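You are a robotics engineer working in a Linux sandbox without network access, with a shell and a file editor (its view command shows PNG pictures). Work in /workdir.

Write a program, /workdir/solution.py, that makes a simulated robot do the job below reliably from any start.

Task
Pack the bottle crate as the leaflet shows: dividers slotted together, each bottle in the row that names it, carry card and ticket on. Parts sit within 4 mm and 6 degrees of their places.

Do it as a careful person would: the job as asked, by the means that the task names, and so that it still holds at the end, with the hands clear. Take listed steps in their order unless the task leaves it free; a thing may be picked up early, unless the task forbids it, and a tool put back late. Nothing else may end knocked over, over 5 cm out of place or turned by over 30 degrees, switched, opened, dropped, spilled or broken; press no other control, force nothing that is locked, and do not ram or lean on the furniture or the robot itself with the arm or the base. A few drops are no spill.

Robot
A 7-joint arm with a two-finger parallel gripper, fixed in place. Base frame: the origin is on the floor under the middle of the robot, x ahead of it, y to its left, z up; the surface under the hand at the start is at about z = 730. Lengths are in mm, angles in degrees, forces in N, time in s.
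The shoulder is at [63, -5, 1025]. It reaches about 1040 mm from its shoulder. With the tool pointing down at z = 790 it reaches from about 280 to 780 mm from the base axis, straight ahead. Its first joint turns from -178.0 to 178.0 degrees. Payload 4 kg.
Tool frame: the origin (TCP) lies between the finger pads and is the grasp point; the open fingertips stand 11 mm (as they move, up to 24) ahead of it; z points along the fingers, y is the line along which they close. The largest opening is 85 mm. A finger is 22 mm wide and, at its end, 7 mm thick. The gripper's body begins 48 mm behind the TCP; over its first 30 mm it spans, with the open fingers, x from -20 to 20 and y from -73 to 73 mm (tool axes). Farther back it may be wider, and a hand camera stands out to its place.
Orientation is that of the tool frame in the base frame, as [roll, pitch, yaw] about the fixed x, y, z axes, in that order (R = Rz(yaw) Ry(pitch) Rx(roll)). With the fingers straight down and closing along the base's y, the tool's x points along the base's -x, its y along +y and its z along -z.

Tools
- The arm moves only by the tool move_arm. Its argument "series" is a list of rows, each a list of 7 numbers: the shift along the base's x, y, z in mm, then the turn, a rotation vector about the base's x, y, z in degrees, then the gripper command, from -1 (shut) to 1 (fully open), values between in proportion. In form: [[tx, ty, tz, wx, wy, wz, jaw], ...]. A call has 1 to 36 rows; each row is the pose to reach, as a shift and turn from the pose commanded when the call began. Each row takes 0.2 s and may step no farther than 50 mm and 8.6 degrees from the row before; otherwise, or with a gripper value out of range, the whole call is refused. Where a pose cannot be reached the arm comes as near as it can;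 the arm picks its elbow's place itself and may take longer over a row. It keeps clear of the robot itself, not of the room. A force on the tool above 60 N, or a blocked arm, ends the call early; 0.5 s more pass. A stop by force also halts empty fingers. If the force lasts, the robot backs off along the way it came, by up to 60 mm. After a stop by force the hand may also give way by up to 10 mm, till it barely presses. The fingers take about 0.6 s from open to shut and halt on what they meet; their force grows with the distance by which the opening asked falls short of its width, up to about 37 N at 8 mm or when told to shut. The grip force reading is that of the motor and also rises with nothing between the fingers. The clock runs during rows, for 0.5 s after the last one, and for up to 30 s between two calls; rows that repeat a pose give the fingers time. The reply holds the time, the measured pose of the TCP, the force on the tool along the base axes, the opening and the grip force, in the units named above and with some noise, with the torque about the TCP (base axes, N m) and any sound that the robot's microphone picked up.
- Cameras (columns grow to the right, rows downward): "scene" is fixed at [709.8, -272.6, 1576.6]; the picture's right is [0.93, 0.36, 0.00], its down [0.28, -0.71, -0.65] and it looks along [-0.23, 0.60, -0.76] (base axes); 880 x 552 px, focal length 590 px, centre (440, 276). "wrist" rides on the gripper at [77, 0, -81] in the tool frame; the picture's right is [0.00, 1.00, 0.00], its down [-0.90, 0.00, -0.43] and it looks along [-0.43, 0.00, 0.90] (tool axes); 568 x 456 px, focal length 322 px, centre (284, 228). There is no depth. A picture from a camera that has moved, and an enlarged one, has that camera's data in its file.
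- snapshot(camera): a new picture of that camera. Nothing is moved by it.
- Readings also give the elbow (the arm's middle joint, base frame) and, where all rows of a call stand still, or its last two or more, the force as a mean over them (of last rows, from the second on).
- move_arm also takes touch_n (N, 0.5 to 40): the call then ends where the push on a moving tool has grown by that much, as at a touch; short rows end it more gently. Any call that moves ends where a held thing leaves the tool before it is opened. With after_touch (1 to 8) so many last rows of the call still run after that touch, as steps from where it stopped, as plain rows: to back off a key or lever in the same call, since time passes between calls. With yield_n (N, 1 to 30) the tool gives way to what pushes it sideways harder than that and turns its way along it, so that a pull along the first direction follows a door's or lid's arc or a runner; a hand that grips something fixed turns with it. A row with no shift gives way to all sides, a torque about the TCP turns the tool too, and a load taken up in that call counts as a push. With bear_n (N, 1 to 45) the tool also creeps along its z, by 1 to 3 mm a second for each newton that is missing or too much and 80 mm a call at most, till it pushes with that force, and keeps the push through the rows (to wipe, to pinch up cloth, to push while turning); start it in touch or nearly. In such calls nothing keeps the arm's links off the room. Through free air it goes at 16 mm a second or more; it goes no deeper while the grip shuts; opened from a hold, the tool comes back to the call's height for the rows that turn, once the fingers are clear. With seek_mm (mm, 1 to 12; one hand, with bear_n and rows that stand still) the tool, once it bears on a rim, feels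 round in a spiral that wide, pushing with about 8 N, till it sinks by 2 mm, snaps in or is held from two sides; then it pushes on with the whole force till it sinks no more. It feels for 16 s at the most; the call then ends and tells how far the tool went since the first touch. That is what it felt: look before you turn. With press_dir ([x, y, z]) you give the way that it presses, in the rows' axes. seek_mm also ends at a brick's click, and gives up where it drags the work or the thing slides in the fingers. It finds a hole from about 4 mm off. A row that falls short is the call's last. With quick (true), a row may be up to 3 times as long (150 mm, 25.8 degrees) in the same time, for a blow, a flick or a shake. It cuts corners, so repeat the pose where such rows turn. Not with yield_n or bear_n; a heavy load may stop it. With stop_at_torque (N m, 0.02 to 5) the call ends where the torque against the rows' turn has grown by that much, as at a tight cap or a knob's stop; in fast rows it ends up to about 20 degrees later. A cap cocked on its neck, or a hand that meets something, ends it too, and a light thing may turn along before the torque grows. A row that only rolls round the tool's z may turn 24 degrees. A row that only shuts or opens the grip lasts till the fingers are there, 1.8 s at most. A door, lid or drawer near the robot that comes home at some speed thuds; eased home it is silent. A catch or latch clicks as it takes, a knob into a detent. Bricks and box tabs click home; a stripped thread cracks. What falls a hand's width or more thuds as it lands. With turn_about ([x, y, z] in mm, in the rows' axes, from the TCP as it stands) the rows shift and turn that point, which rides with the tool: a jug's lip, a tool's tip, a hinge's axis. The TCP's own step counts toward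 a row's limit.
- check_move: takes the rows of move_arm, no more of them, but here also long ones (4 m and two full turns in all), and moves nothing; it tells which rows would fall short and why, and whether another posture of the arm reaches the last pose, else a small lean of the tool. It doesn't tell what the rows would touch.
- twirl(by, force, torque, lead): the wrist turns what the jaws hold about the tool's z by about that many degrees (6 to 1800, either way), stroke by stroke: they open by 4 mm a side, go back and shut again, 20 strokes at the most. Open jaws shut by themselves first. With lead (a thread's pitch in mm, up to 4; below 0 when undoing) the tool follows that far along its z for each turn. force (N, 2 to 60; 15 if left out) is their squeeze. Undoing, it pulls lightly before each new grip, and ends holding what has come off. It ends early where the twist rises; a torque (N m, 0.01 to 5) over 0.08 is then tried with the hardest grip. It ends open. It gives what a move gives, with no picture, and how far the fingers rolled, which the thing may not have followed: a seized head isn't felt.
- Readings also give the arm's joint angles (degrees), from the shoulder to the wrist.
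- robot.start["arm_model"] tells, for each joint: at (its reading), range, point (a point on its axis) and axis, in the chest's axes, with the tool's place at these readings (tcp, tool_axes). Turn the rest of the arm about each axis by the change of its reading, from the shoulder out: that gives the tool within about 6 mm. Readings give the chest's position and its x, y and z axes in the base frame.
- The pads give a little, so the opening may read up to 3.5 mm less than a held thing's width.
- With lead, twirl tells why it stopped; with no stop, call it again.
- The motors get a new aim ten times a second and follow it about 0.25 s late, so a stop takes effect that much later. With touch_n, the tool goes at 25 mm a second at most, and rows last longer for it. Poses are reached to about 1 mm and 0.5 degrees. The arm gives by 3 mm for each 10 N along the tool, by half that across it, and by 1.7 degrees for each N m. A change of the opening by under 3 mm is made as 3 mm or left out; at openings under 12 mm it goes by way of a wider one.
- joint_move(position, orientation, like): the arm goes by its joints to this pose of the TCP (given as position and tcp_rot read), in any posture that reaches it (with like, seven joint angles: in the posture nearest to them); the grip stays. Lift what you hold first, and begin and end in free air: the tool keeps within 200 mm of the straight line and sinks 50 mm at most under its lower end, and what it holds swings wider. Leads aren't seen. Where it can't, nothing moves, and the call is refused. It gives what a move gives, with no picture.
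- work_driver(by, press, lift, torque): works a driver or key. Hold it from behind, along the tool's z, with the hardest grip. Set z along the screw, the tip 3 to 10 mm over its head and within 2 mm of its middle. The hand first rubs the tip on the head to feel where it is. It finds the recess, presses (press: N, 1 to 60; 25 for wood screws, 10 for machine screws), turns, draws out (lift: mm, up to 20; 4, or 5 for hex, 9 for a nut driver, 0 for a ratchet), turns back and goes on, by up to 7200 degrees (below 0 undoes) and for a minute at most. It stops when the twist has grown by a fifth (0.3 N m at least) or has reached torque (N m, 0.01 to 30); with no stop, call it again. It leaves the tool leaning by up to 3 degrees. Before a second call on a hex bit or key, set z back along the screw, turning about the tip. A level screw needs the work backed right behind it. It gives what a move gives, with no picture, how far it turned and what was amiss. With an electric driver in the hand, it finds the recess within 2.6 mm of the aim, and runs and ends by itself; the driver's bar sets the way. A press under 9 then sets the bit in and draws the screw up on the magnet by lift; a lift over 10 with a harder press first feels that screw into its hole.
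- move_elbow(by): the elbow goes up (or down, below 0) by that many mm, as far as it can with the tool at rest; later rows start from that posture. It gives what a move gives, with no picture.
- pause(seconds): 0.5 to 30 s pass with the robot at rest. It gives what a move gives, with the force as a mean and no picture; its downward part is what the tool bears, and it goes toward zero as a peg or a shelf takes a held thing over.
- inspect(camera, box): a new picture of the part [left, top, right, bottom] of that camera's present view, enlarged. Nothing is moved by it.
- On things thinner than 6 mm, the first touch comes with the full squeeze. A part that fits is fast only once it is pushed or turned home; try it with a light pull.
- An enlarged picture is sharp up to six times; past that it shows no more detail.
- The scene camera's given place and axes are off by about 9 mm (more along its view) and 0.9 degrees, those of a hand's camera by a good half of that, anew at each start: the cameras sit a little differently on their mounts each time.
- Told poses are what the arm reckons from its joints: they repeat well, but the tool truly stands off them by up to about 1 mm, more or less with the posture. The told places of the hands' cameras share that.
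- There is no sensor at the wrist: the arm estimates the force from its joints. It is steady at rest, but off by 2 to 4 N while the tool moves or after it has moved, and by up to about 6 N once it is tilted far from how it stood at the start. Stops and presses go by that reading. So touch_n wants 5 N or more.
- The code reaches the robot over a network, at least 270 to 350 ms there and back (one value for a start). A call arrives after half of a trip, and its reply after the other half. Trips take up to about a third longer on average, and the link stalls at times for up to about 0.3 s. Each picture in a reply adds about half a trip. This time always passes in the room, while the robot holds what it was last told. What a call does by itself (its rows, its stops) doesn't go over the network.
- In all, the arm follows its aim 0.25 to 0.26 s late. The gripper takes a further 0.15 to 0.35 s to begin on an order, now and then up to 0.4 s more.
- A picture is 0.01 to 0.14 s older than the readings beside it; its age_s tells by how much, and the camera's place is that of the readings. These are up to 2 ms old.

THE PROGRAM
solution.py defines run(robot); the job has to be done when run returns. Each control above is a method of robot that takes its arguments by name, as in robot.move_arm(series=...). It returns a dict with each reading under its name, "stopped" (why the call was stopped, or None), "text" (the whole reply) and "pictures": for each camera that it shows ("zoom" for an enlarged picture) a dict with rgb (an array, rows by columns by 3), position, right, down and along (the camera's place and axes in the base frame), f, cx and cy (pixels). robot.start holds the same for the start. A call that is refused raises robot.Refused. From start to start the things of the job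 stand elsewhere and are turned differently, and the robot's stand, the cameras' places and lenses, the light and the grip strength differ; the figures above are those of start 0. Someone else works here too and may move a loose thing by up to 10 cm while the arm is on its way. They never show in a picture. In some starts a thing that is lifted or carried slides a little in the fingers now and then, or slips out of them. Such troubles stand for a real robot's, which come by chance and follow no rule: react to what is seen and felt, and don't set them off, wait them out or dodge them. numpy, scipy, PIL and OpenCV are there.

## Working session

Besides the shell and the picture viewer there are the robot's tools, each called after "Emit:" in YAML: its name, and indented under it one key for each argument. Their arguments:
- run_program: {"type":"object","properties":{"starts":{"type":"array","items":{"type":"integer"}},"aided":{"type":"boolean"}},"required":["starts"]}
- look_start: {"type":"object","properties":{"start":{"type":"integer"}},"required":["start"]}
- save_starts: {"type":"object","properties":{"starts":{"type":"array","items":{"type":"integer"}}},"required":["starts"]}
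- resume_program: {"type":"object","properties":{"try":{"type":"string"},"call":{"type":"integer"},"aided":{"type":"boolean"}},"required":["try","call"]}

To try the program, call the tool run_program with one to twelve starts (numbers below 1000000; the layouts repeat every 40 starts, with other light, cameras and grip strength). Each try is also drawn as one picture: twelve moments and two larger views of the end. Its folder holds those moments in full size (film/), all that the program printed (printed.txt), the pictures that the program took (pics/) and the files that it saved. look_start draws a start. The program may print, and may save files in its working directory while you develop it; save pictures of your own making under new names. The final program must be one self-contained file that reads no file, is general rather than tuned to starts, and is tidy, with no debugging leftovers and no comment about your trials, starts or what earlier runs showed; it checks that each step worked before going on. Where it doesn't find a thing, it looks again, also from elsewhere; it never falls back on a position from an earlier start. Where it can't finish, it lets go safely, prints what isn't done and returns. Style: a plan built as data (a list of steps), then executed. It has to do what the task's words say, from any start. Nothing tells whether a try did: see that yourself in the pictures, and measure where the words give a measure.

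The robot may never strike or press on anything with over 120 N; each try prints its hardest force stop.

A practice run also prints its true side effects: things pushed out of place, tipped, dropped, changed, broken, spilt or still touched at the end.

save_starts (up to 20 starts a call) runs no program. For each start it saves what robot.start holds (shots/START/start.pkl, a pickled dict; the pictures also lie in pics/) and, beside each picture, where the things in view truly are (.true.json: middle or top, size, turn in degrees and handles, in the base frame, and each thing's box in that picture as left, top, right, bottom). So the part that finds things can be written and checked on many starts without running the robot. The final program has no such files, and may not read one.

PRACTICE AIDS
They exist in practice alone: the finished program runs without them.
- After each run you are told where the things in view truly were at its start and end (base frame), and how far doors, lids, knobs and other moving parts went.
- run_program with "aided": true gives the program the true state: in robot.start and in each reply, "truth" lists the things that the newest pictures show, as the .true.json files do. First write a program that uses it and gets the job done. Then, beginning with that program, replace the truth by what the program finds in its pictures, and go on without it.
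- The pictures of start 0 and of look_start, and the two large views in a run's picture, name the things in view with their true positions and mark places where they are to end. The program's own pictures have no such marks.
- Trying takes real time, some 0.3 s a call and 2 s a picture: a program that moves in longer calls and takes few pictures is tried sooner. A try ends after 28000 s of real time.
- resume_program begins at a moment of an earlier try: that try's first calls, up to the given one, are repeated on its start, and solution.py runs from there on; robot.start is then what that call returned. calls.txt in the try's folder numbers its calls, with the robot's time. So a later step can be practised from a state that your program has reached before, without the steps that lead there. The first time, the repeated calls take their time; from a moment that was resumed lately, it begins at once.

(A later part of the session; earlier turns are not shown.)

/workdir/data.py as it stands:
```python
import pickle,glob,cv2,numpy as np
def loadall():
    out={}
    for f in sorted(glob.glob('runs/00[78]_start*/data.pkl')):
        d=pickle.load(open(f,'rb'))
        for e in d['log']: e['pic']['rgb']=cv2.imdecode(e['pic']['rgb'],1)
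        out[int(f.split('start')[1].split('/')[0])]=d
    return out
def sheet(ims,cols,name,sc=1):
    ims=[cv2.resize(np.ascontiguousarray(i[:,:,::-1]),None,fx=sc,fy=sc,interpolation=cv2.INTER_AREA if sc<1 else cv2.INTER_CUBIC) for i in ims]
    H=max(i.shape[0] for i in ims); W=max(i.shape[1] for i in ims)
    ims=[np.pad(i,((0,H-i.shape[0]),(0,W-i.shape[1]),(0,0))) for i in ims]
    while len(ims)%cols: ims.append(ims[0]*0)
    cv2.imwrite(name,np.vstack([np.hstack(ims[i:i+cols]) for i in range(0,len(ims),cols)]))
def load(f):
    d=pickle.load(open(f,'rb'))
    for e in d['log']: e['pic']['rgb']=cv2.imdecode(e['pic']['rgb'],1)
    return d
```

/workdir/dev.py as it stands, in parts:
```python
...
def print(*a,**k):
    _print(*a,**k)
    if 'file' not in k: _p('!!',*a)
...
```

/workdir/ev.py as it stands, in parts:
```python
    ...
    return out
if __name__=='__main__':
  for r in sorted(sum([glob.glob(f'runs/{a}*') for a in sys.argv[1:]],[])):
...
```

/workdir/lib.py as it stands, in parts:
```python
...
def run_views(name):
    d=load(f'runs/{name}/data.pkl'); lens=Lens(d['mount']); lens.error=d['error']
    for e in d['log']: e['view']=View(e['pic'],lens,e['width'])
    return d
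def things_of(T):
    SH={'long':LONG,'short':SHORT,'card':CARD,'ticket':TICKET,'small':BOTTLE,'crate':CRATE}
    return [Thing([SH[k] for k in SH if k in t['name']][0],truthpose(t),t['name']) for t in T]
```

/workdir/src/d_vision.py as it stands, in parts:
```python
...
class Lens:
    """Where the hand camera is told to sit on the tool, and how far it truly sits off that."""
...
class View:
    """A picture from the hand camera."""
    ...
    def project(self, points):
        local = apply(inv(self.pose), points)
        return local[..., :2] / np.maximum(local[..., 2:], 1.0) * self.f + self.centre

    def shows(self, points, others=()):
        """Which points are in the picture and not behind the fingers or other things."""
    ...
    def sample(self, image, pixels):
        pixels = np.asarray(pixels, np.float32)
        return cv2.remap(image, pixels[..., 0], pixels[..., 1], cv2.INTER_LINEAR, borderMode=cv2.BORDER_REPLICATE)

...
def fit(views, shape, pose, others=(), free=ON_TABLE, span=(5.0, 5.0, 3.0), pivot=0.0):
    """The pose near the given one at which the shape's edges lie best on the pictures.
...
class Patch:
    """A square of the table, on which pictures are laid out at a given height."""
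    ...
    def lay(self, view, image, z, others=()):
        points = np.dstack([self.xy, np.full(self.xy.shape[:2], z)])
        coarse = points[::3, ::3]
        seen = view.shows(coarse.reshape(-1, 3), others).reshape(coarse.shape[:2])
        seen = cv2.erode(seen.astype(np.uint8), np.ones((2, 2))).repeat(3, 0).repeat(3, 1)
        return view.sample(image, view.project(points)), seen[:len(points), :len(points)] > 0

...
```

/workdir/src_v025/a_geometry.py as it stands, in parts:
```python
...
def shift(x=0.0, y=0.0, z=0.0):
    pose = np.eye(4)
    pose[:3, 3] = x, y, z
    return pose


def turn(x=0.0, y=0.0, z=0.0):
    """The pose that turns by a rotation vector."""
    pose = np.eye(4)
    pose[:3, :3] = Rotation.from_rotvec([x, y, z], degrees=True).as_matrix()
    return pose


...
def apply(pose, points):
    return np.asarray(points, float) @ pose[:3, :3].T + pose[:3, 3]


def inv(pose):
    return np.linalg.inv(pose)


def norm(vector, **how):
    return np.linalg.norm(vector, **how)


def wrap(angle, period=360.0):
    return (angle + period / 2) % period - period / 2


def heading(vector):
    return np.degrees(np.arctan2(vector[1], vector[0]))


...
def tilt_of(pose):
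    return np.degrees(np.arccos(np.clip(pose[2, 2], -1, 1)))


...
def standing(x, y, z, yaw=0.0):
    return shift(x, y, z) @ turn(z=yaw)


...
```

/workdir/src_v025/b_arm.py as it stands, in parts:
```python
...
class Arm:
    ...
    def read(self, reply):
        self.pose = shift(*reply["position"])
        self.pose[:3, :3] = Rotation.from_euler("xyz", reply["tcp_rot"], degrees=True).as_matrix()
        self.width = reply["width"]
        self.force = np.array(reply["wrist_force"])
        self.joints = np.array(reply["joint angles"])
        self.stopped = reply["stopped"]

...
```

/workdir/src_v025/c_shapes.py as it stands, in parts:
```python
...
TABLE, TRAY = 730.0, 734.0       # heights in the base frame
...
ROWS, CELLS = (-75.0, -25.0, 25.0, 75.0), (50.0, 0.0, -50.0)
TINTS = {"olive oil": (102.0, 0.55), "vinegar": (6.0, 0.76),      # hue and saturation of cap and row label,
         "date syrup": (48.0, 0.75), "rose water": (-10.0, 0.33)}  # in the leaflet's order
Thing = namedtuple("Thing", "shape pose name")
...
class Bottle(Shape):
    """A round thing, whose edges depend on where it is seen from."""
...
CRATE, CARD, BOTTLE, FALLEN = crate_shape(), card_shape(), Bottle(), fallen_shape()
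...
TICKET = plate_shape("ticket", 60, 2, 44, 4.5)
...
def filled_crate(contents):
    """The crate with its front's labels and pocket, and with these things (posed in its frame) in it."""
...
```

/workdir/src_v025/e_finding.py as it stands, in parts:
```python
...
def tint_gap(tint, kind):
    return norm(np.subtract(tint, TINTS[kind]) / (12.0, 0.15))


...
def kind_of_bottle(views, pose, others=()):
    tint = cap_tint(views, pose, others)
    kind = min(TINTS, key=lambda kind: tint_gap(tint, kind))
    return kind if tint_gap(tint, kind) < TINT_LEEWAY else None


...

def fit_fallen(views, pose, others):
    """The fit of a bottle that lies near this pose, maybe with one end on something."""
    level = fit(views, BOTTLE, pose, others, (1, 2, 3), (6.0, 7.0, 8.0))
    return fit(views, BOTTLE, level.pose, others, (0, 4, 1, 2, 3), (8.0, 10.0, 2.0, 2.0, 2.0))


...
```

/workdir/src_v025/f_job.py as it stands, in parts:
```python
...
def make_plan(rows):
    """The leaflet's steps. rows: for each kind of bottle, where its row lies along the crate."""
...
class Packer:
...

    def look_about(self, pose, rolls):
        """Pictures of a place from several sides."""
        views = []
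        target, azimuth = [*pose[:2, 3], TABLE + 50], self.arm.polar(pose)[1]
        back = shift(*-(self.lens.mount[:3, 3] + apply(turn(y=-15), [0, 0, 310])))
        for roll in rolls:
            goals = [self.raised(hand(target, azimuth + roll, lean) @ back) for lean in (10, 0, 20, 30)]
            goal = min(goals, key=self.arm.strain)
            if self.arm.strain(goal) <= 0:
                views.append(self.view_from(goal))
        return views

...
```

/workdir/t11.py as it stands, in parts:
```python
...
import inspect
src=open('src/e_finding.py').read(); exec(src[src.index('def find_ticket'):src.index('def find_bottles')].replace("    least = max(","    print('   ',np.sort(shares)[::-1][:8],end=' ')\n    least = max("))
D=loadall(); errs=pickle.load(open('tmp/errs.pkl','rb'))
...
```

```bash
cd /workdir && python - <<'E'
p='src/e_finding.py'; s=open(p).read()
i=s.index('def fit_fallen')
s=s[:i]+'''def aligned(cap, axis):
    """The pose of a bottle with its cap's middle at this point and its z along this axis; its y is level."""
    tilt = np.degrees(np.arccos(axis[2] / norm(axis)))
    return standing(*cap, heading(axis)) @ turn(y=tilt) @ shift(z=-Bottle.GRIPPED)


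def fit_stray(views, pose, others):
    """The fit of a bottle that stands, leans or lies near this pose."""
    for free, span in (((1, 3, 2, 0, 4), (6.0, 9.0, 7.0)), ((0, 4, 2, 1, 3), (7.0, 10.0, 3.0))):
        found = fit(views, BOTTLE, pose, others, free, span, Bottle.GRIPPED)
        pose = aligned(apply(found.pose, [0, 0, Bottle.GRIPPED]), found.pose[:3, 2])
    return found._replace(pose=pose)


def likely_caps(views, middle, kind, others, count):
    """Points in the room above the table, outside the known things, that all pictures show in a kind's tint."""
    patch, heights = Patch(middle, 650, 5.0), np.arange(TABLE + 12, TABLE + 200, 8)
    total, weight = np.zeros((2,) + patch.xy.shape[:2] + heights.shape, np.float32)
    for view in views:
        hsv = cv2.cvtColor(np.float32(view.rgb) / 255, cv2.COLOR_RGB2HSV)
        near = np.exp(-tint_gap((wrap(hsv[..., 0]), hsv[..., 1]), kind) ** 2) * hsv[..., 2] / np.percentile(hsv[..., 2], 99)
        near = np.sqrt(cv2.GaussianBlur(np.float32(near), (0, 0), 4))
        for level, z in enumerate(heights):
            share, seen = patch.lay(view, near, z, others)
            total[..., level] += seen * np.log(share + 0.05)
            weight[..., level] += seen
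    score = (total - 1.5) / (weight + 0.5)
    tops = np.argwhere((score == maximum_filter(score, (5, 5, 3))) & (weight > 1))
    tops = tops[np.argsort(-score[tuple(tops.T)])]
    points = np.column_stack([patch.xy[tops[:, 0], tops[:, 1]], heights[tops[:, 2]]])
    for shape, pose, _ in others:
        points = points[~inside(apply(inv(pose), points), shape.boxes, 5.0)]
    return points[:count]


def likely_axis(views, cap, others):
    """The bottle's axis at which the pictures show its white label best, if its cap is here; and how well."""
    axes = np.array([aligned(cap, [1, 0, 0])[:3, 2]])
'''
open('tmp/e_try.py','w').write(s)
E
cat > t30.py <<'E'
from lib import *
import sys,re,pickle
def inside(points,boxes,margin=0.):
    return np.any([((points>low-margin)&(points<high+margin)).all(1) for low,high in boxes],axis=0)
cases=[]
for name,lo,hi in (('025_start45',338,362),('025_start59',240,264),('025_start51',183,207),('025_start52',183,207),('025_start55',157,181),('025_start56',135,159),('025_start58',247,271),('025_start42',310,338),('025_start42',505,528),('025_start51',311,334),('025_start45',379,403)):
    d=load(f'runs/{name}/data.pkl')
    L=[e for e in d['log'] if lo<e['call']<=hi+1 and ('survey' in e['tag'] or 'look_about' in e['tag'])]
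    T={}
    for e in L:
        for t in e['truth'] or []:
            k=[k for k in T if k[0]==t['name'] and norm(np.subtract(k[1],t['centre']))<6]
            if not k: T[(t['name'],tuple(t['centre']))]=t
    ic=inv(d['crate'])
    odd=[t for t in T.values() if 'small' in t['name'] and (t['tilt']>3 or abs(t['centre'][2]-793)>4)]
    print(name,len(L),len(T),[(t['name'][6:11],t['centre'],t['tilt']) for t in odd])
    line=[l for l in open(f'runs/{name}/log.txt') if '] stock' in l and int(l[1:].split()[0])>=hi][0]
    cases.append(dict(name=name,L=L,T=list(T.values()),odd=odd,crate=d['crate'],mount=d['mount'],error=d['error'],stock=line))
pickle.dump(cases,open('tmp/strays.pkl','wb'))
E
python t30.py; ls runs/021_start16 runs/022_start41 | head -20
```

```text
025_start45 10 16 [('date ', [328.0, 318.0, 754.0], 98)]
025_start59 10 16 [('vineg', [640.0, 274.0, 792.0], 36)]
025_start51 10 16 [('vineg', [369.0, 525.0, 860.0], 0)]
025_start52 10 16 [('vineg', [474.0, 328.0, 848.0], 40)]
025_start55 10 16 [('olive', [425.0, 63.0, 849.0], 39)]
025_start56 10 16 [('olive', [333.0, 328.0, 820.0], 100)]
025_start58 10 16 [('date ', [477.0, 377.0, 825.0], 85)]
025_start42 10 16 [('vineg', [345.0, 427.0, 847.0], 30)]
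025_start42 10 16 [('vineg', [461.0, 511.0, 752.0], 90)]
025_start51 10 16 [('vineg', [265.0, 472.0, 810.0], 104)]
025_start45 10 16 [('date ', [328.0, 318.0, 754.0], 98)]
runs/021_start16:
calls.txt
data.pkl
film
film.png
log.txt
pics
printed.txt
solution.py

runs/022_start41:
calls.txt
data.pkl
film
film.png
log.txt
pics
printed.txt
solution.py
```

```bash
cd /workdir && cat > t31.py <<'E'
from lib import *
import sys,re,pickle
def inside(points,boxes,margin=0.):
    return np.any([((points>low-margin)&(points<high+margin)).all(1) for low,high in boxes],axis=0)
CAPZ=106.
def aligned(cap, axis):
    tilt = np.degrees(np.arccos(axis[2] / norm(axis)))
    return standing(*cap, heading(axis)) @ turn(y=tilt) @ shift(z=-CAPZ)
def fit_stray(views, pose, others):
    for free, span in (((1, 3, 2, 0, 4), (6.0, 9.0, 7.0)), ((0, 4, 2, 1, 3), (7.0, 10.0, 3.0))):
        found = fit(views, BOTTLE, pose, others, free, span, CAPZ)
        pose = aligned(apply(found.pose, [0, 0, CAPZ]), found.pose[:3, 2])
    return found._replace(pose=pose)
def likely_caps(views, middle, kind, others, count):
    patch, heights = Patch(middle, 650, 5.0), np.arange(TABLE + 12, TABLE + 200, 8)
    total, weight = np.zeros((2,) + patch.xy.shape[:2] + heights.shape, np.float32)
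    for view in views:
        hsv = cv2.cvtColor(np.float32(view.rgb) / 255, cv2.COLOR_RGB2HSV)
        g=(wrap(hsv[...,0]-TINTS[kind][0])/12)**2+((hsv[...,1]-TINTS[kind][1])/.15)**2
        near = np.exp(-g) * np.minimum(1,hsv[..., 2] / np.percentile(hsv[..., 2], 60))**2
        near = cv2.GaussianBlur(np.float32(near), (0, 0), 4)
        for level, z in enumerate(heights):
            share, seen = patch.lay(view, near, z, others)
            total[..., level] += seen * np.log(share + 0.03)
            weight[..., level] += seen
    score = (total - 3) / (weight + 1)
    tops = np.argwhere((score == maximum_filter(score, (5, 5, 3))) & (weight > 1))
    tops = tops[np.argsort(-score[tuple(tops.T)])]
    points = np.column_stack([patch.xy[tops[:, 0], tops[:, 1]], heights[tops[:, 2]],score[tuple(tops.T)],weight[tuple(tops.T)]])
    for shape, pose, _ in others:
        points = points[~inside(apply(inv(pose), points[:,:3]), shape.boxes, 5.0)]
    return points[:count]
AXES=np.array([standing(0,0,0,yaw)[:3,:3]@turn(y=t)[:3,2] for t in range(0,113,7) for yaw in np.linspace(0,360,1+int(50*np.sin(np.radians(t))),endpoint=False)])
def whiteness(view):
    return cv2.GaussianBlur(np.float32(np.minimum(1,view.rgb.min(2)/np.percentile(view.rgb.max(2),95))**2),(0,0),4)
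def likely_axis(views, whites, cap, others):
    total,weight=0.,2.
    for view,white in zip(views,whites):
        way=view.eye-cap; side=way-AXES*(AXES@way)[:,None]; size=norm(side,axis=1)
        for z in (34,43,52):
            points=cap+AXES*(z-CAPZ)+side*(Bottle.BODY/size)[:,None]
            seen=view.shows(points,others)*size/norm(way)
            total,weight=total+seen*view.sample(white,view.project(points)[None])[0],weight+seen
    score=np.where(cap[2]-AXES[:,2]*CAPZ+3>TABLE+Bottle.BODY*norm(AXES[:,:2],axis=1)-10,total/weight,0)
    return score.max(),AXES[score.argmax()]
def setup(c):
    lens=Lens(c['mount']); lens.error=c['error']; V=[View(e['pic'],lens,e['width']) for e in c['L']]
    kind=[k for k in TINTS if k[:4]==c['odd'][0]['name'][6:10]][0]
    st=re.findall(r'(olive|vineg|date |rose |carry|ticke)\((-?\d+),(-?\d+)\)',c['stock'])
    B=[Thing(BOTTLE,shift(int(x),int(y),734),[k for k in TINTS if k[:4]==n[:4]][0]) for n,x,y in st if n not in('carry','ticke') and (int(x),int(y))!=(494,460)]
    nd=5+3*list(TINTS).index(kind)+2-sum(b.name==kind for b in B)
    done=make_plan(dict(zip(TINTS,ROWS)))[:c.get('nd',nd)]
    return V,kind,[Thing(filled_crate(done),c['crate'],'crate')]+B+[t for t in things_of(c['T']) if t.shape in (CARD,TICKET)],done
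if __name__=='__main__':
  C=pickle.load(open('tmp/strays.pkl','rb')); C[1]['nd']=10; C[9]['nd']=8; C[8]['nd']=9; C[10]['nd']=13
  for c in C:
    V,kind,others,done=setup(c); t=c['odd'][0]; t0=time.time()
    caps=likely_caps(V,c['crate'][:3,3],kind,others,20); t1=time.time()
    W=[whiteness(v) for v in V]
    A=[likely_axis(V,W,p[:3],others) for p in caps]; t2=time.time()
    print(c['name'],kind,len(done),t['centre'],t['tilt'],round(t1-t0,1),round(t2-t1,1))
    R=[]
    for i,(p,(s,a)) in enumerate(zip(caps,A)):
        g=aligned(p[:3],a); f=fit_stray(V,g,others)
        R.append((f.support,f"   #{i} {p.round(1)} white {s:.2f} guess err {norm(apply(g,[0,0,58])-t['centre']):.0f} fit {f.support:.2f} n {f.count} err {norm(apply(f.pose,[0,0,58])-t['centre']):.0f} tilt {tilt_of(f.pose):.0f} {kind_of_bottle(V,f.pose,others)}"))
    for _,l in sorted(R,reverse=True)[:4]: print(l)
    print('   ',time.time()-t2)
E
python t31.py
```

```text
025_start45 date syrup 12 [328.0, 318.0, 754.0] 98 2.6 1.3
   #3 [292.9 284.2 758.   -1.5   2. ] white 0.34 guess err 13 fit 0.95 n 261 err 1 tilt 98 date syrup
   #17 [337.9 359.2 846.   -2.1   3. ] white 0.34 guess err 99 fit 0.42 n 330 err 96 tilt 80 date syrup
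   #10 [402.9 669.2 774.   -1.8   4. ] white 0.78 guess err 370 fit 0.40 n 288 err 363 tilt 69 date syrup
   #4 [322.9 304.2 758.   -1.5   3. ] white 0.28 guess err 58 fit 0.39 n 228 err 60 tilt 102 date syrup
    4.318993091583252
025_start59 vinegar 10 [640.0, 274.0, 792.0] 36 2.3 1.1
   #0 [624.5 295.4 846.   -1.3   2. ] white 0.22 guess err 19 fit 0.53 n 172 err 27 tilt 47 vinegar
   #4 [559.5 520.4 774.   -1.6   3. ] white 0.53 guess err 288 fit 0.46 n 248 err 286 tilt 89 date syrup
   #11 [544.5 515.4 798.   -1.8   3. ] white 0.51 guess err 286 fit 0.45 n 223 err 277 tilt 100 date syrup
   #10 [574.5 530.4 782.   -1.8   2. ] white 0.53 guess err 295 fit 0.45 n 157 err 285 tilt 94 date syrup
    4.111196756362915
025_start51 vinegar 8 [369.0, 525.0, 860.0] 0 2.4 1.3
   #18 [478.1 646.  894.   -2.8   2. ] white 0.61 guess err 157 fit 0.39 n 175 err 161 tilt 55 date syrup
   #10 [523.1 721.  798.   -2.6   2. ] white 0.82 guess err 265 fit 0.36 n 239 err 269 tilt 52 None
   #6 [518.1 276.  902.   -2.2   2. ] white 0.33 guess err 268 fit 0.33 n 204 err 267 tilt 39 vinegar
   #5 [508.1 286.  926.   -2.2   2. ] white 0.32 guess err 250 fit 0.33 n 209 err 244 tilt 51 vinegar
    4.9553210735321045
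025_start52 vinegar 8 [474.0, 328.0, 848.0] 40 2.7 1.3
   #1 [497.5 313.5 886.   -0.8   4. ] white 0.67 guess err 4 fit 0.92 n 457 err 2 tilt 39 vinegar
   #3 [482.5 323.5 918.   -1.    4. ] white 0.66 guess err 26 fit 0.54 n 447 err 21 tilt 28 vinegar
   #8 [567.5 553.5 782.   -2.1   3. ] white 0.73 guess err 259 fit 0.46 n 238 err 258 tilt 95 vinegar
   #5 [457.5 348.5 926.   -1.3   3. ] white 0.34 guess err 37 fit 0.43 n 405 err 30 tilt 5 vinegar
    5.075455188751221
025_start55 olive oil 6 [425.0, 63.0, 849.0] 39 2.7 1.5
   #0 [418.1  88.4 886.   -1.8   4. ] white 0.53 guess err 14 fit 0.89 n 460 err 1 tilt 39 olive oil
   #18 [ 568.1 -191.6  894.    -2.7    2. ] white 0.39 guess err 325 fit 0.51 n 179 err 328 tilt 86 olive oil
   #4 [473.1  58.4 878.   -2.    3. ] white 0.41 guess err 16 fit 0.46 n 478 err 20 tilt 47 olive oil
   #15 [ 513.1 -141.6  910.    -2.6    2. ] white 0.32 guess err 246 fit 0.45 n 148 err 257 tilt 48 date syrup
    5.682508707046509
025_start56 olive oil 5 [333.0, 328.0, 820.0] 100 3.0 1.4
   #1 [287.8 356.5 822.   -1.2   5. ] white 0.77 guess err 17 fit 0.93 n 494 err 1 tilt 99 olive oil
   #16 [482.8 566.5 798.   -2.4   3. ] white 0.68 guess err 306 fit 0.45 n 253 err 299 tilt 94 None
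   #15 [557.8 296.5 910.   -2.4   2. ] white 0.35 guess err 275 fit 0.40 n 138 err 278 tilt 100 olive oil
   #9 [567.8 166.5 886.   -2.2   2. ] white 0.20 guess err 293 fit 0.40 n 187 err 304 tilt 114 date syrup
    5.304515838623047
025_start58 date syrup 12 [477.0, 377.0, 825.0] 85 2.5 1.4
   #2 [466.  421.9 846.   -0.9   4. ] white 0.62 guess err 6 fit 0.95 n 434 err 2 tilt 82 date syrup
   #18 [726.  486.9 774.   -2.2   2. ] white 0.53 guess err 277 fit 0.71 n 249 err 281 tilt 83 date syrup
   #12 [606.  581.9 790.   -2.    3. ] white 0.56 guess err 257 fit 0.59 n 264 err 255 tilt 103 date syrup
   #16 [711.  471.9 766.   -2.2   2. ] white 0.52 guess err 276 fit 0.57 n 252 err 280 tilt 77 date syrup
    5.563764572143555
025_start42 vinegar 8 [345.0, 427.0, 847.0] 30 2.7 1.3
   #0 [338.6 448.2 878.   -0.6   5. ] white 0.50 guess err 11 fit 0.80 n 450 err 1 tilt 31 vinegar
   #5 [538.6 518.2 774.   -2.1   3. ] white 0.74 guess err 206 fit 0.37 n 267 err 198 tilt 114 date syrup
   #6 [653.6 418.2 782.   -2.3   2. ] white 0.72 guess err 286 fit 0.37 n 182 err 288 tilt 83 vinegar
   #4 [528.6 513.2 790.   -2.1   3. ] white 0.71 guess err 186 fit 0.35 n 248 err 179 tilt 115 date syrup
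    5.008758544921875
025_start42 vinegar 9 [461.0, 511.0, 752.0] 90 2.7 1.3
   #11 [458.6 463.2 910.   -2.3   2. ] white 0.57 guess err 165 fit 0.39 n 148 err 164 tilt 98 vinegar
   #0 [313.6 378.2 830.   -0.5   5. ] white 0.12 guess err 257 fit 0.37 n 500 err 259 tilt 75 vinegar
   #10 [538.6 518.2 774.   -2.1   3. ] white 0.75 guess err 68 fit 0.35 n 242 err 61 tilt 113 rose water
   #1 [313.6 378.2 846.   -0.6   4. ] white 0.14 guess err 262 fit 0.34 n 452 err 265 tilt 89 vinegar
    5.104780435562134
025_start51 vinegar 8 [265.0, 472.0, 810.0] 104 2.4 1.4
   #5 [238.1 431.  798.   -0.9   4. ] white 0.75 guess err 9 fit 0.91 n 510 err 1 tilt 105 vinegar
   #0 [328.1 526.  846.   -0.5   5. ] white 0.74 guess err 43 fit 0.47 n 516 err 42 tilt 74 vinegar
   #1 [363.1 566.  838.   -0.6   4. ] white 0.15 guess err 172 fit 0.44 n 342 err 164 tilt 72 vinegar
   #7 [333.1 526.  926.   -1.4   3. ] white 0.56 guess err 97 fit 0.40 n 425 err 94 tilt 39 vinegar
    5.985605955123901
025_start45 date syrup 13 [328.0, 318.0, 754.0] 98 2.6 1.3
   #3 [292.9 284.2 758.   -1.5   2. ] white 0.34 guess err 13 fit 0.94 n 262 err 1 tilt 98 date syrup
   #9 [397.9 659.2 790.   -1.8   4. ] white 0.78 guess err 360 fit 0.45 n 320 err 360 tilt 60 date syrup
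   #8 [402.9 669.2 774.   -1.8   4. ] white 0.78 guess err 370 fit 0.44 n 300 err 364 tilt 66 date syrup
   #0 [912.9 174.2 790.   -1.3   2. ] white 0.02 guess err 630 fit 0.36 n 104 err 644 tilt 83 date syrup
    4.493472576141357
```

```bash
cd /workdir && cat > t32.py <<'E'
from t31 import *
C=pickle.load(open('tmp/strays.pkl','rb')); C[1]['nd']=10; C[9]['nd']=8; C[8]['nd']=9; C[10]['nd']=13
ims=[]
for c,cap in ((C[2],[369,525,908]),(C[8],[488,470,752]),(C[1],[624,295,835])):
    V,kind,others,done=setup(c); row=[]
    for v in V:
        p=np.array([cap],float); u=v.project(p)[0]
        if (u>0).all() and (u<v.size).all():
            hsv=cv2.cvtColor(np.float32(v.rgb)/255,cv2.COLOR_RGB2HSV); u=u.astype(int)
            print(c['name'],u,v.shows(p,others),hsv[u[1],u[0]],np.percentile(hsv[...,2],60))
            row.append(np.pad(v.rgb,((80,80),(80,80),(0,0)))[u[1]:u[1]+160,u[0]:u[0]+160])
    ims+=(row+[row[0]*0]*6)[:6]
sheet(ims,6,'tmp/a.png')
E
python t32.py
```

```text
025_start51 [333 329] [False] [30.    0.07  0.21] 0.5568628
025_start51 [331  53] [ True] [5.86 0.77 0.68] 0.6
025_start51 [230 163] [ True] [5.2  0.78 0.76] 0.68235296
025_start51 [301 144] [ True] [5.38 0.77 0.74] 0.5568628
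025_start51 [315 216] [ True] [4.85 0.76 0.71] 0.62352943
025_start42 [314 357] [False] [0.   0.12 0.1 ] 0.7490196
025_start42 [349 187] [ True] [13.73  0.69  0.47] 0.7058824
025_start42 [102 102] [ True] [14.31  0.77  0.56] 0.7137255
025_start42 [449 230] [ True] [14.51  0.75  0.47] 0.64705884
025_start59 [331 353] [ True] [6.5  0.81 0.58] 0.6431373
025_start59 [360 134] [ True] [5.64 0.76 0.6 ] 0.4627451
```

View /workdir/tmp/a.png

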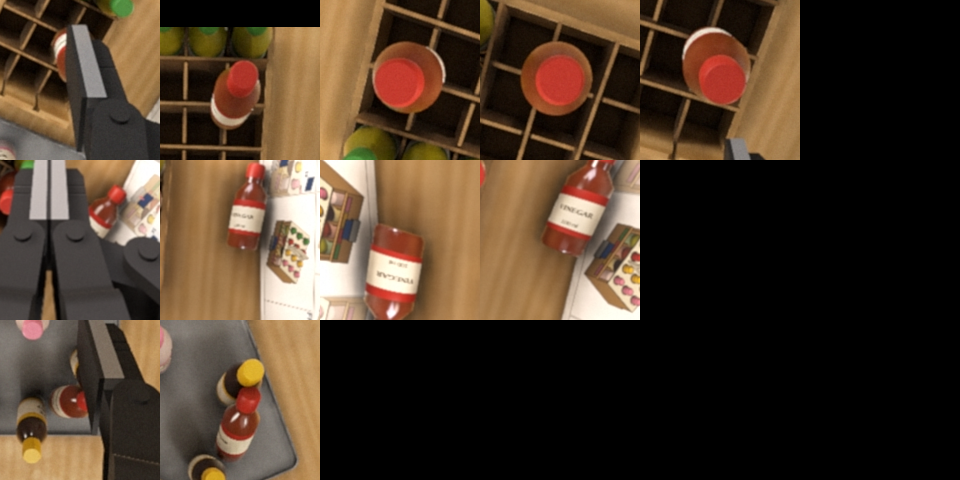

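```bash
cd /workdir && cat > t32.py <<'E'
from t31 import *
C=pickle.load(open('tmp/strays.pkl','rb')); C[1]['nd']=10; C[9]['nd']=8; C[8]['nd']=9; C[10]['nd']=13
for c in (C[2],C[8],C[1]):
    V,kind,others,done=setup(c); t=c['odd'][0]
    caps=likely_caps(V,c['crate'][:3,3],kind,others,60); W=[whiteness(v) for v in V]
    print(c['name'],t['centre'])
    for i,p in enumerate(caps):
        if norm(p[:3]-t['centre'])<75:
            s,a=likely_axis(V,W,p[:3],others); g=aligned(p[:3],a); f=fit_stray(V,g,others)
            g2=aligned(p[:3],p[:3]-t['centre']); f2=fit_stray(V,g2,others)
            print(f"   #{i} {p.round(1)} d {norm(p[:3]-t['centre']):.0f} white {s:.2f} tilt {tilt_of(g):.0f} guess err {norm(apply(g,[0,0,58])-t['centre']):.0f} fit {f.support:.2f}; true axis fit {f2.support:.2f}",apply(f2.pose,[0,0,106]))
E
python t32.py
```

```text
025_start51 [369.0, 525.0, 860.0]
   #0 [368.1 526.  918.   -0.6   4. ] d 58 white 0.23 tilt 112 guess err 88 fit 0.29; true axis fit 0.88 [368.11 525.87 909.45]
   #59 [318.1 516.  830.   -3.3   6. ] d 60 white 0.14 tilt 77 guess err 103 fit 0.30; true axis fit 0.39 [323.38 513.07 836.19]
025_start42 [461.0, 511.0, 752.0]
   #2 [433.6 548.2 758.   -1.    3. ] d 47 white 0.80 tilt 84 guess err 93 fit 0.34; true axis fit 0.76 [432.51 549.09 751.24]
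   #3 [428.6 543.2 774.   -1.    3. ] d 51 white 0.79 tilt 77 guess err 90 fit 0.33; true axis fit 0.48 [431.34 540.82 776.26]
   #4 [453.6 513.2 766.   -1.    3. ] d 16 white 0.77 tilt 84 guess err 54 fit 0.33; true axis fit 0.35 [449.59 506.13 769.63]
   #5 [473.6 473.2 774.   -1.2   3. ] d 46 white 0.69 tilt 98 guess err 40 fit 0.32; true axis fit 0.54 [483.24 469.91 771.14]
025_start59 [640.0, 274.0, 792.0]
   #0 [624.5 295.4 846.   -1.3   2. ] d 60 white 0.22 tilt 42 guess err 19 fit 0.53; true axis fit 0.90 [631.67 300.57 829.58]
   #1 [629.5 290.4 830.   -1.3   2. ] d 43 white 0.21 tilt 112 guess err 62 fit 0.37; true axis fit 0.54 [624.65 284.12 841.88]
   #2 [659.5 270.4 774.   -1.5   2. ] d 27 white 0.15 tilt 112 guess err 57 fit 0.35; true axis fit 0.41 [660.88 270.82 768.99]
   #14 [664.5 240.4 742.   -2.3   2. ] d 65 white 0.18 tilt 105 guess err 56 fit 0.39; true axis fit 0.51 [662.58 246.83 753.52]
```

```bash
cd /workdir && cat > t33.py <<'E'
from t31 import *
def likely_axes(views, whites, cap, others, count=3):
    def white_at(heights):
        total,weight=0.,1.
        for view,white in zip(views,whites):
            way=view.eye-cap; side=way-AXES*(AXES@way)[:,None]; size=norm(side,axis=1)
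            for z in heights:
                points=cap+AXES*(z-CAPZ)+side*(Bottle.BODY/size)[:,None]
                seen=view.shows(points,others)*size/norm(way)
                total,weight=total+seen*view.sample(white,view.project(points)[None])[0],weight+seen
        return total/weight
    score=white_at((36,49))-white_at((12,70))
    score[cap[2]-AXES[:,2]*CAPZ+13<TABLE+Bottle.BODY*norm(AXES[:,:2],axis=1)]=-1
    chosen=[AXES[0]]
    for _ in range(count):
        score[AXES@chosen[-1]>0.98]=-1
        chosen.append(AXES[score.argmax()])
    return chosen
if __name__=='__main__':
  C=pickle.load(open('tmp/strays.pkl','rb')); C[1]['nd']=10; C[9]['nd']=8; C[8]['nd']=9; C[10]['nd']=13
  for c in C[:10]:
    V,kind,others,done=setup(c); t=c['odd'][0]; t0=time.time()
    caps=likely_caps(V,c['crate'][:3,3],kind,others,12); t1=time.time()
    W=[whiteness(v) for v in V]
    A=[likely_axes(V,W,p[:3],others) for p in caps]; t2=time.time()
    print(c['name'],kind,len(done),t['centre'],t['tilt'],round(t1-t0,1),round(t2-t1,1))
    R=[]
    for i,(p,AA) in enumerate(zip(caps,A)):
      for j,a in enumerate(AA):
        g=aligned(p[:3],a); f=fit_stray(V,g,others)
        R.append((f.support,f"   #{i}.{j} {p.round(1)} guess err {norm(apply(g,[0,0,58])-t['centre']):.0f} fit {f.support:.2f} n {f.count} err {norm(apply(f.pose,[0,0,58])-t['centre']):.0f} tilt {tilt_of(f.pose):.0f} {kind_of_bottle(V,f.pose,others)}"))
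    for _,l in sorted(R,reverse=True)[:3]: print(l)
    print('   ',time.time()-t2)
E
python t33.py
```

```text
025_start45 date syrup 12 [328.0, 318.0, 754.0] 98 2.5 1.0
   #2.2 [287.9 274.2 742.   -1.4   3. ] guess err 19 fit 0.95 n 260 err 1 tilt 98 date syrup
   #3.3 [292.9 284.2 758.   -1.5   2. ] guess err 6 fit 0.94 n 260 err 1 tilt 98 date syrup
   #3.1 [292.9 284.2 758.   -1.5   2. ] guess err 8 fit 0.94 n 260 err 1 tilt 98 date syrup
    11.118411779403687
025_start59 vinegar 10 [640.0, 274.0, 792.0] 36 1.9 0.9
   #1.2 [629.5 290.4 830.   -1.3   2. ] guess err 7 fit 0.90 n 165 err 1 tilt 37 vinegar
   #0.1 [624.5 295.4 846.   -1.3   2. ] guess err 15 fit 0.89 n 167 err 2 tilt 37 vinegar
   #3.1 [559.5 525.4 806.   -1.5   3. ] guess err 224 fit 0.50 n 142 err 224 tilt 86 vinegar
    9.288153409957886
025_start51 vinegar 8 [369.0, 525.0, 860.0] 0 1.8 0.8
   #0.0 [368.1 526.  918.   -0.6   4. ] guess err 10 fit 0.88 n 300 err 2 tilt 1 vinegar
   #4.0 [548.1 241.  902.   -2.2   2. ] guess err 336 fit 0.50 n 151 err 328 tilt 8 vinegar
   #5.0 [508.1 286.  926.   -2.2   2. ] guess err 277 fit 0.45 n 182 err 279 tilt 1 vinegar
    10.075619220733643
025_start52 vinegar 8 [474.0, 328.0, 848.0] 40 2.6 1.1
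   #1.3 [497.5 313.5 886.   -0.8   4. ] guess err 11 fit 0.93 n 459 err 2 tilt 39 vinegar
   #1.2 [497.5 313.5 886.   -0.8   4. ] guess err 7 fit 0.92 n 457 err 2 tilt 39 vinegar
   #1.1 [497.5 313.5 886.   -0.8   4. ] guess err 4 fit 0.92 n 457 err 2 tilt 39 vinegar
    13.487430810928345
025_start55 olive oil 6 [425.0, 63.0, 849.0] 39 2.8 1.1
   #0.2 [418.1  88.4 886.   -1.8   4. ] guess err 12 fit 0.90 n 460 err 1 tilt 39 olive oil
   #0.1 [418.1  88.4 886.   -1.8   4. ] guess err 14 fit 0.89 n 460 err 1 tilt 39 olive oil
   #0.3 [418.1  88.4 886.   -1.8   4. ] guess err 25 fit 0.89 n 461 err 1 tilt 39 olive oil
    13.02325701713562
025_start56 olive oil 5 [333.0, 328.0, 820.0] 100 2.9 1.2
   #1.1 [287.8 356.5 822.   -1.2   5. ] guess err 12 fit 0.91 n 489 err 1 tilt 100 olive oil
   #1.3 [287.8 356.5 822.   -1.2   5. ] guess err 14 fit 0.91 n 489 err 1 tilt 100 olive oil
   #1.2 [287.8 356.5 822.   -1.2   5. ] guess err 22 fit 0.50 n 504 err 19 tilt 69 olive oil
    13.631723880767822
025_start58 date syrup 12 [477.0, 377.0, 825.0] 85 2.5 1.2
   #2.2 [466.  421.9 846.   -0.9   4. ] guess err 10 fit 0.95 n 434 err 2 tilt 82 date syrup
   #2.1 [466.  421.9 846.   -0.9   4. ] guess err 6 fit 0.95 n 434 err 2 tilt 82 date syrup
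   #2.3 [466.  421.9 846.   -0.9   4. ] guess err 16 fit 0.95 n 437 err 2 tilt 82 date syrup
    13.671890258789062
025_start42 vinegar 8 [345.0, 427.0, 847.0] 30 2.7 1.1
   #0.1 [338.6 448.2 878.   -0.6   5. ] guess err 11 fit 0.80 n 450 err 1 tilt 31 vinegar
   #6.0 [653.6 418.2 782.   -2.3   2. ] guess err 329 fit 0.55 n 185 err 327 tilt 1 vinegar
   #6.3 [653.6 418.2 782.   -2.3   2. ] guess err 358 fit 0.45 n 139 err 351 tilt 78 vinegar
    11.741236209869385
025_start42 vinegar 9 [461.0, 511.0, 752.0] 90 2.7 1.1
   #0.0 [313.6 378.2 830.   -0.5   5. ] guess err 201 fit 0.83 n 292 err 199 tilt 1 vinegar
   #1.0 [313.6 378.2 846.   -0.6   4. ] guess err 204 fit 0.82 n 293 err 199 tilt 1 vinegar
   #2.1 [433.6 548.2 758.   -1.    3. ] guess err 8 fit 0.78 n 284 err 1 tilt 91 vinegar
    11.763954162597656
025_start51 vinegar 8 [265.0, 472.0, 810.0] 104 2.5 1.1
   #5.1 [238.1 431.  798.   -0.9   4. ] guess err 6 fit 0.90 n 510 err 1 tilt 105 vinegar
   #5.2 [238.1 431.  798.   -0.9   4. ] guess err 13 fit 0.90 n 510 err 1 tilt 105 vinegar
   #1.0 [363.1 566.  838.   -0.6   4. ] guess err 137 fit 0.88 n 322 err 135 tilt 1 vinegar
    14.523346185684204
```

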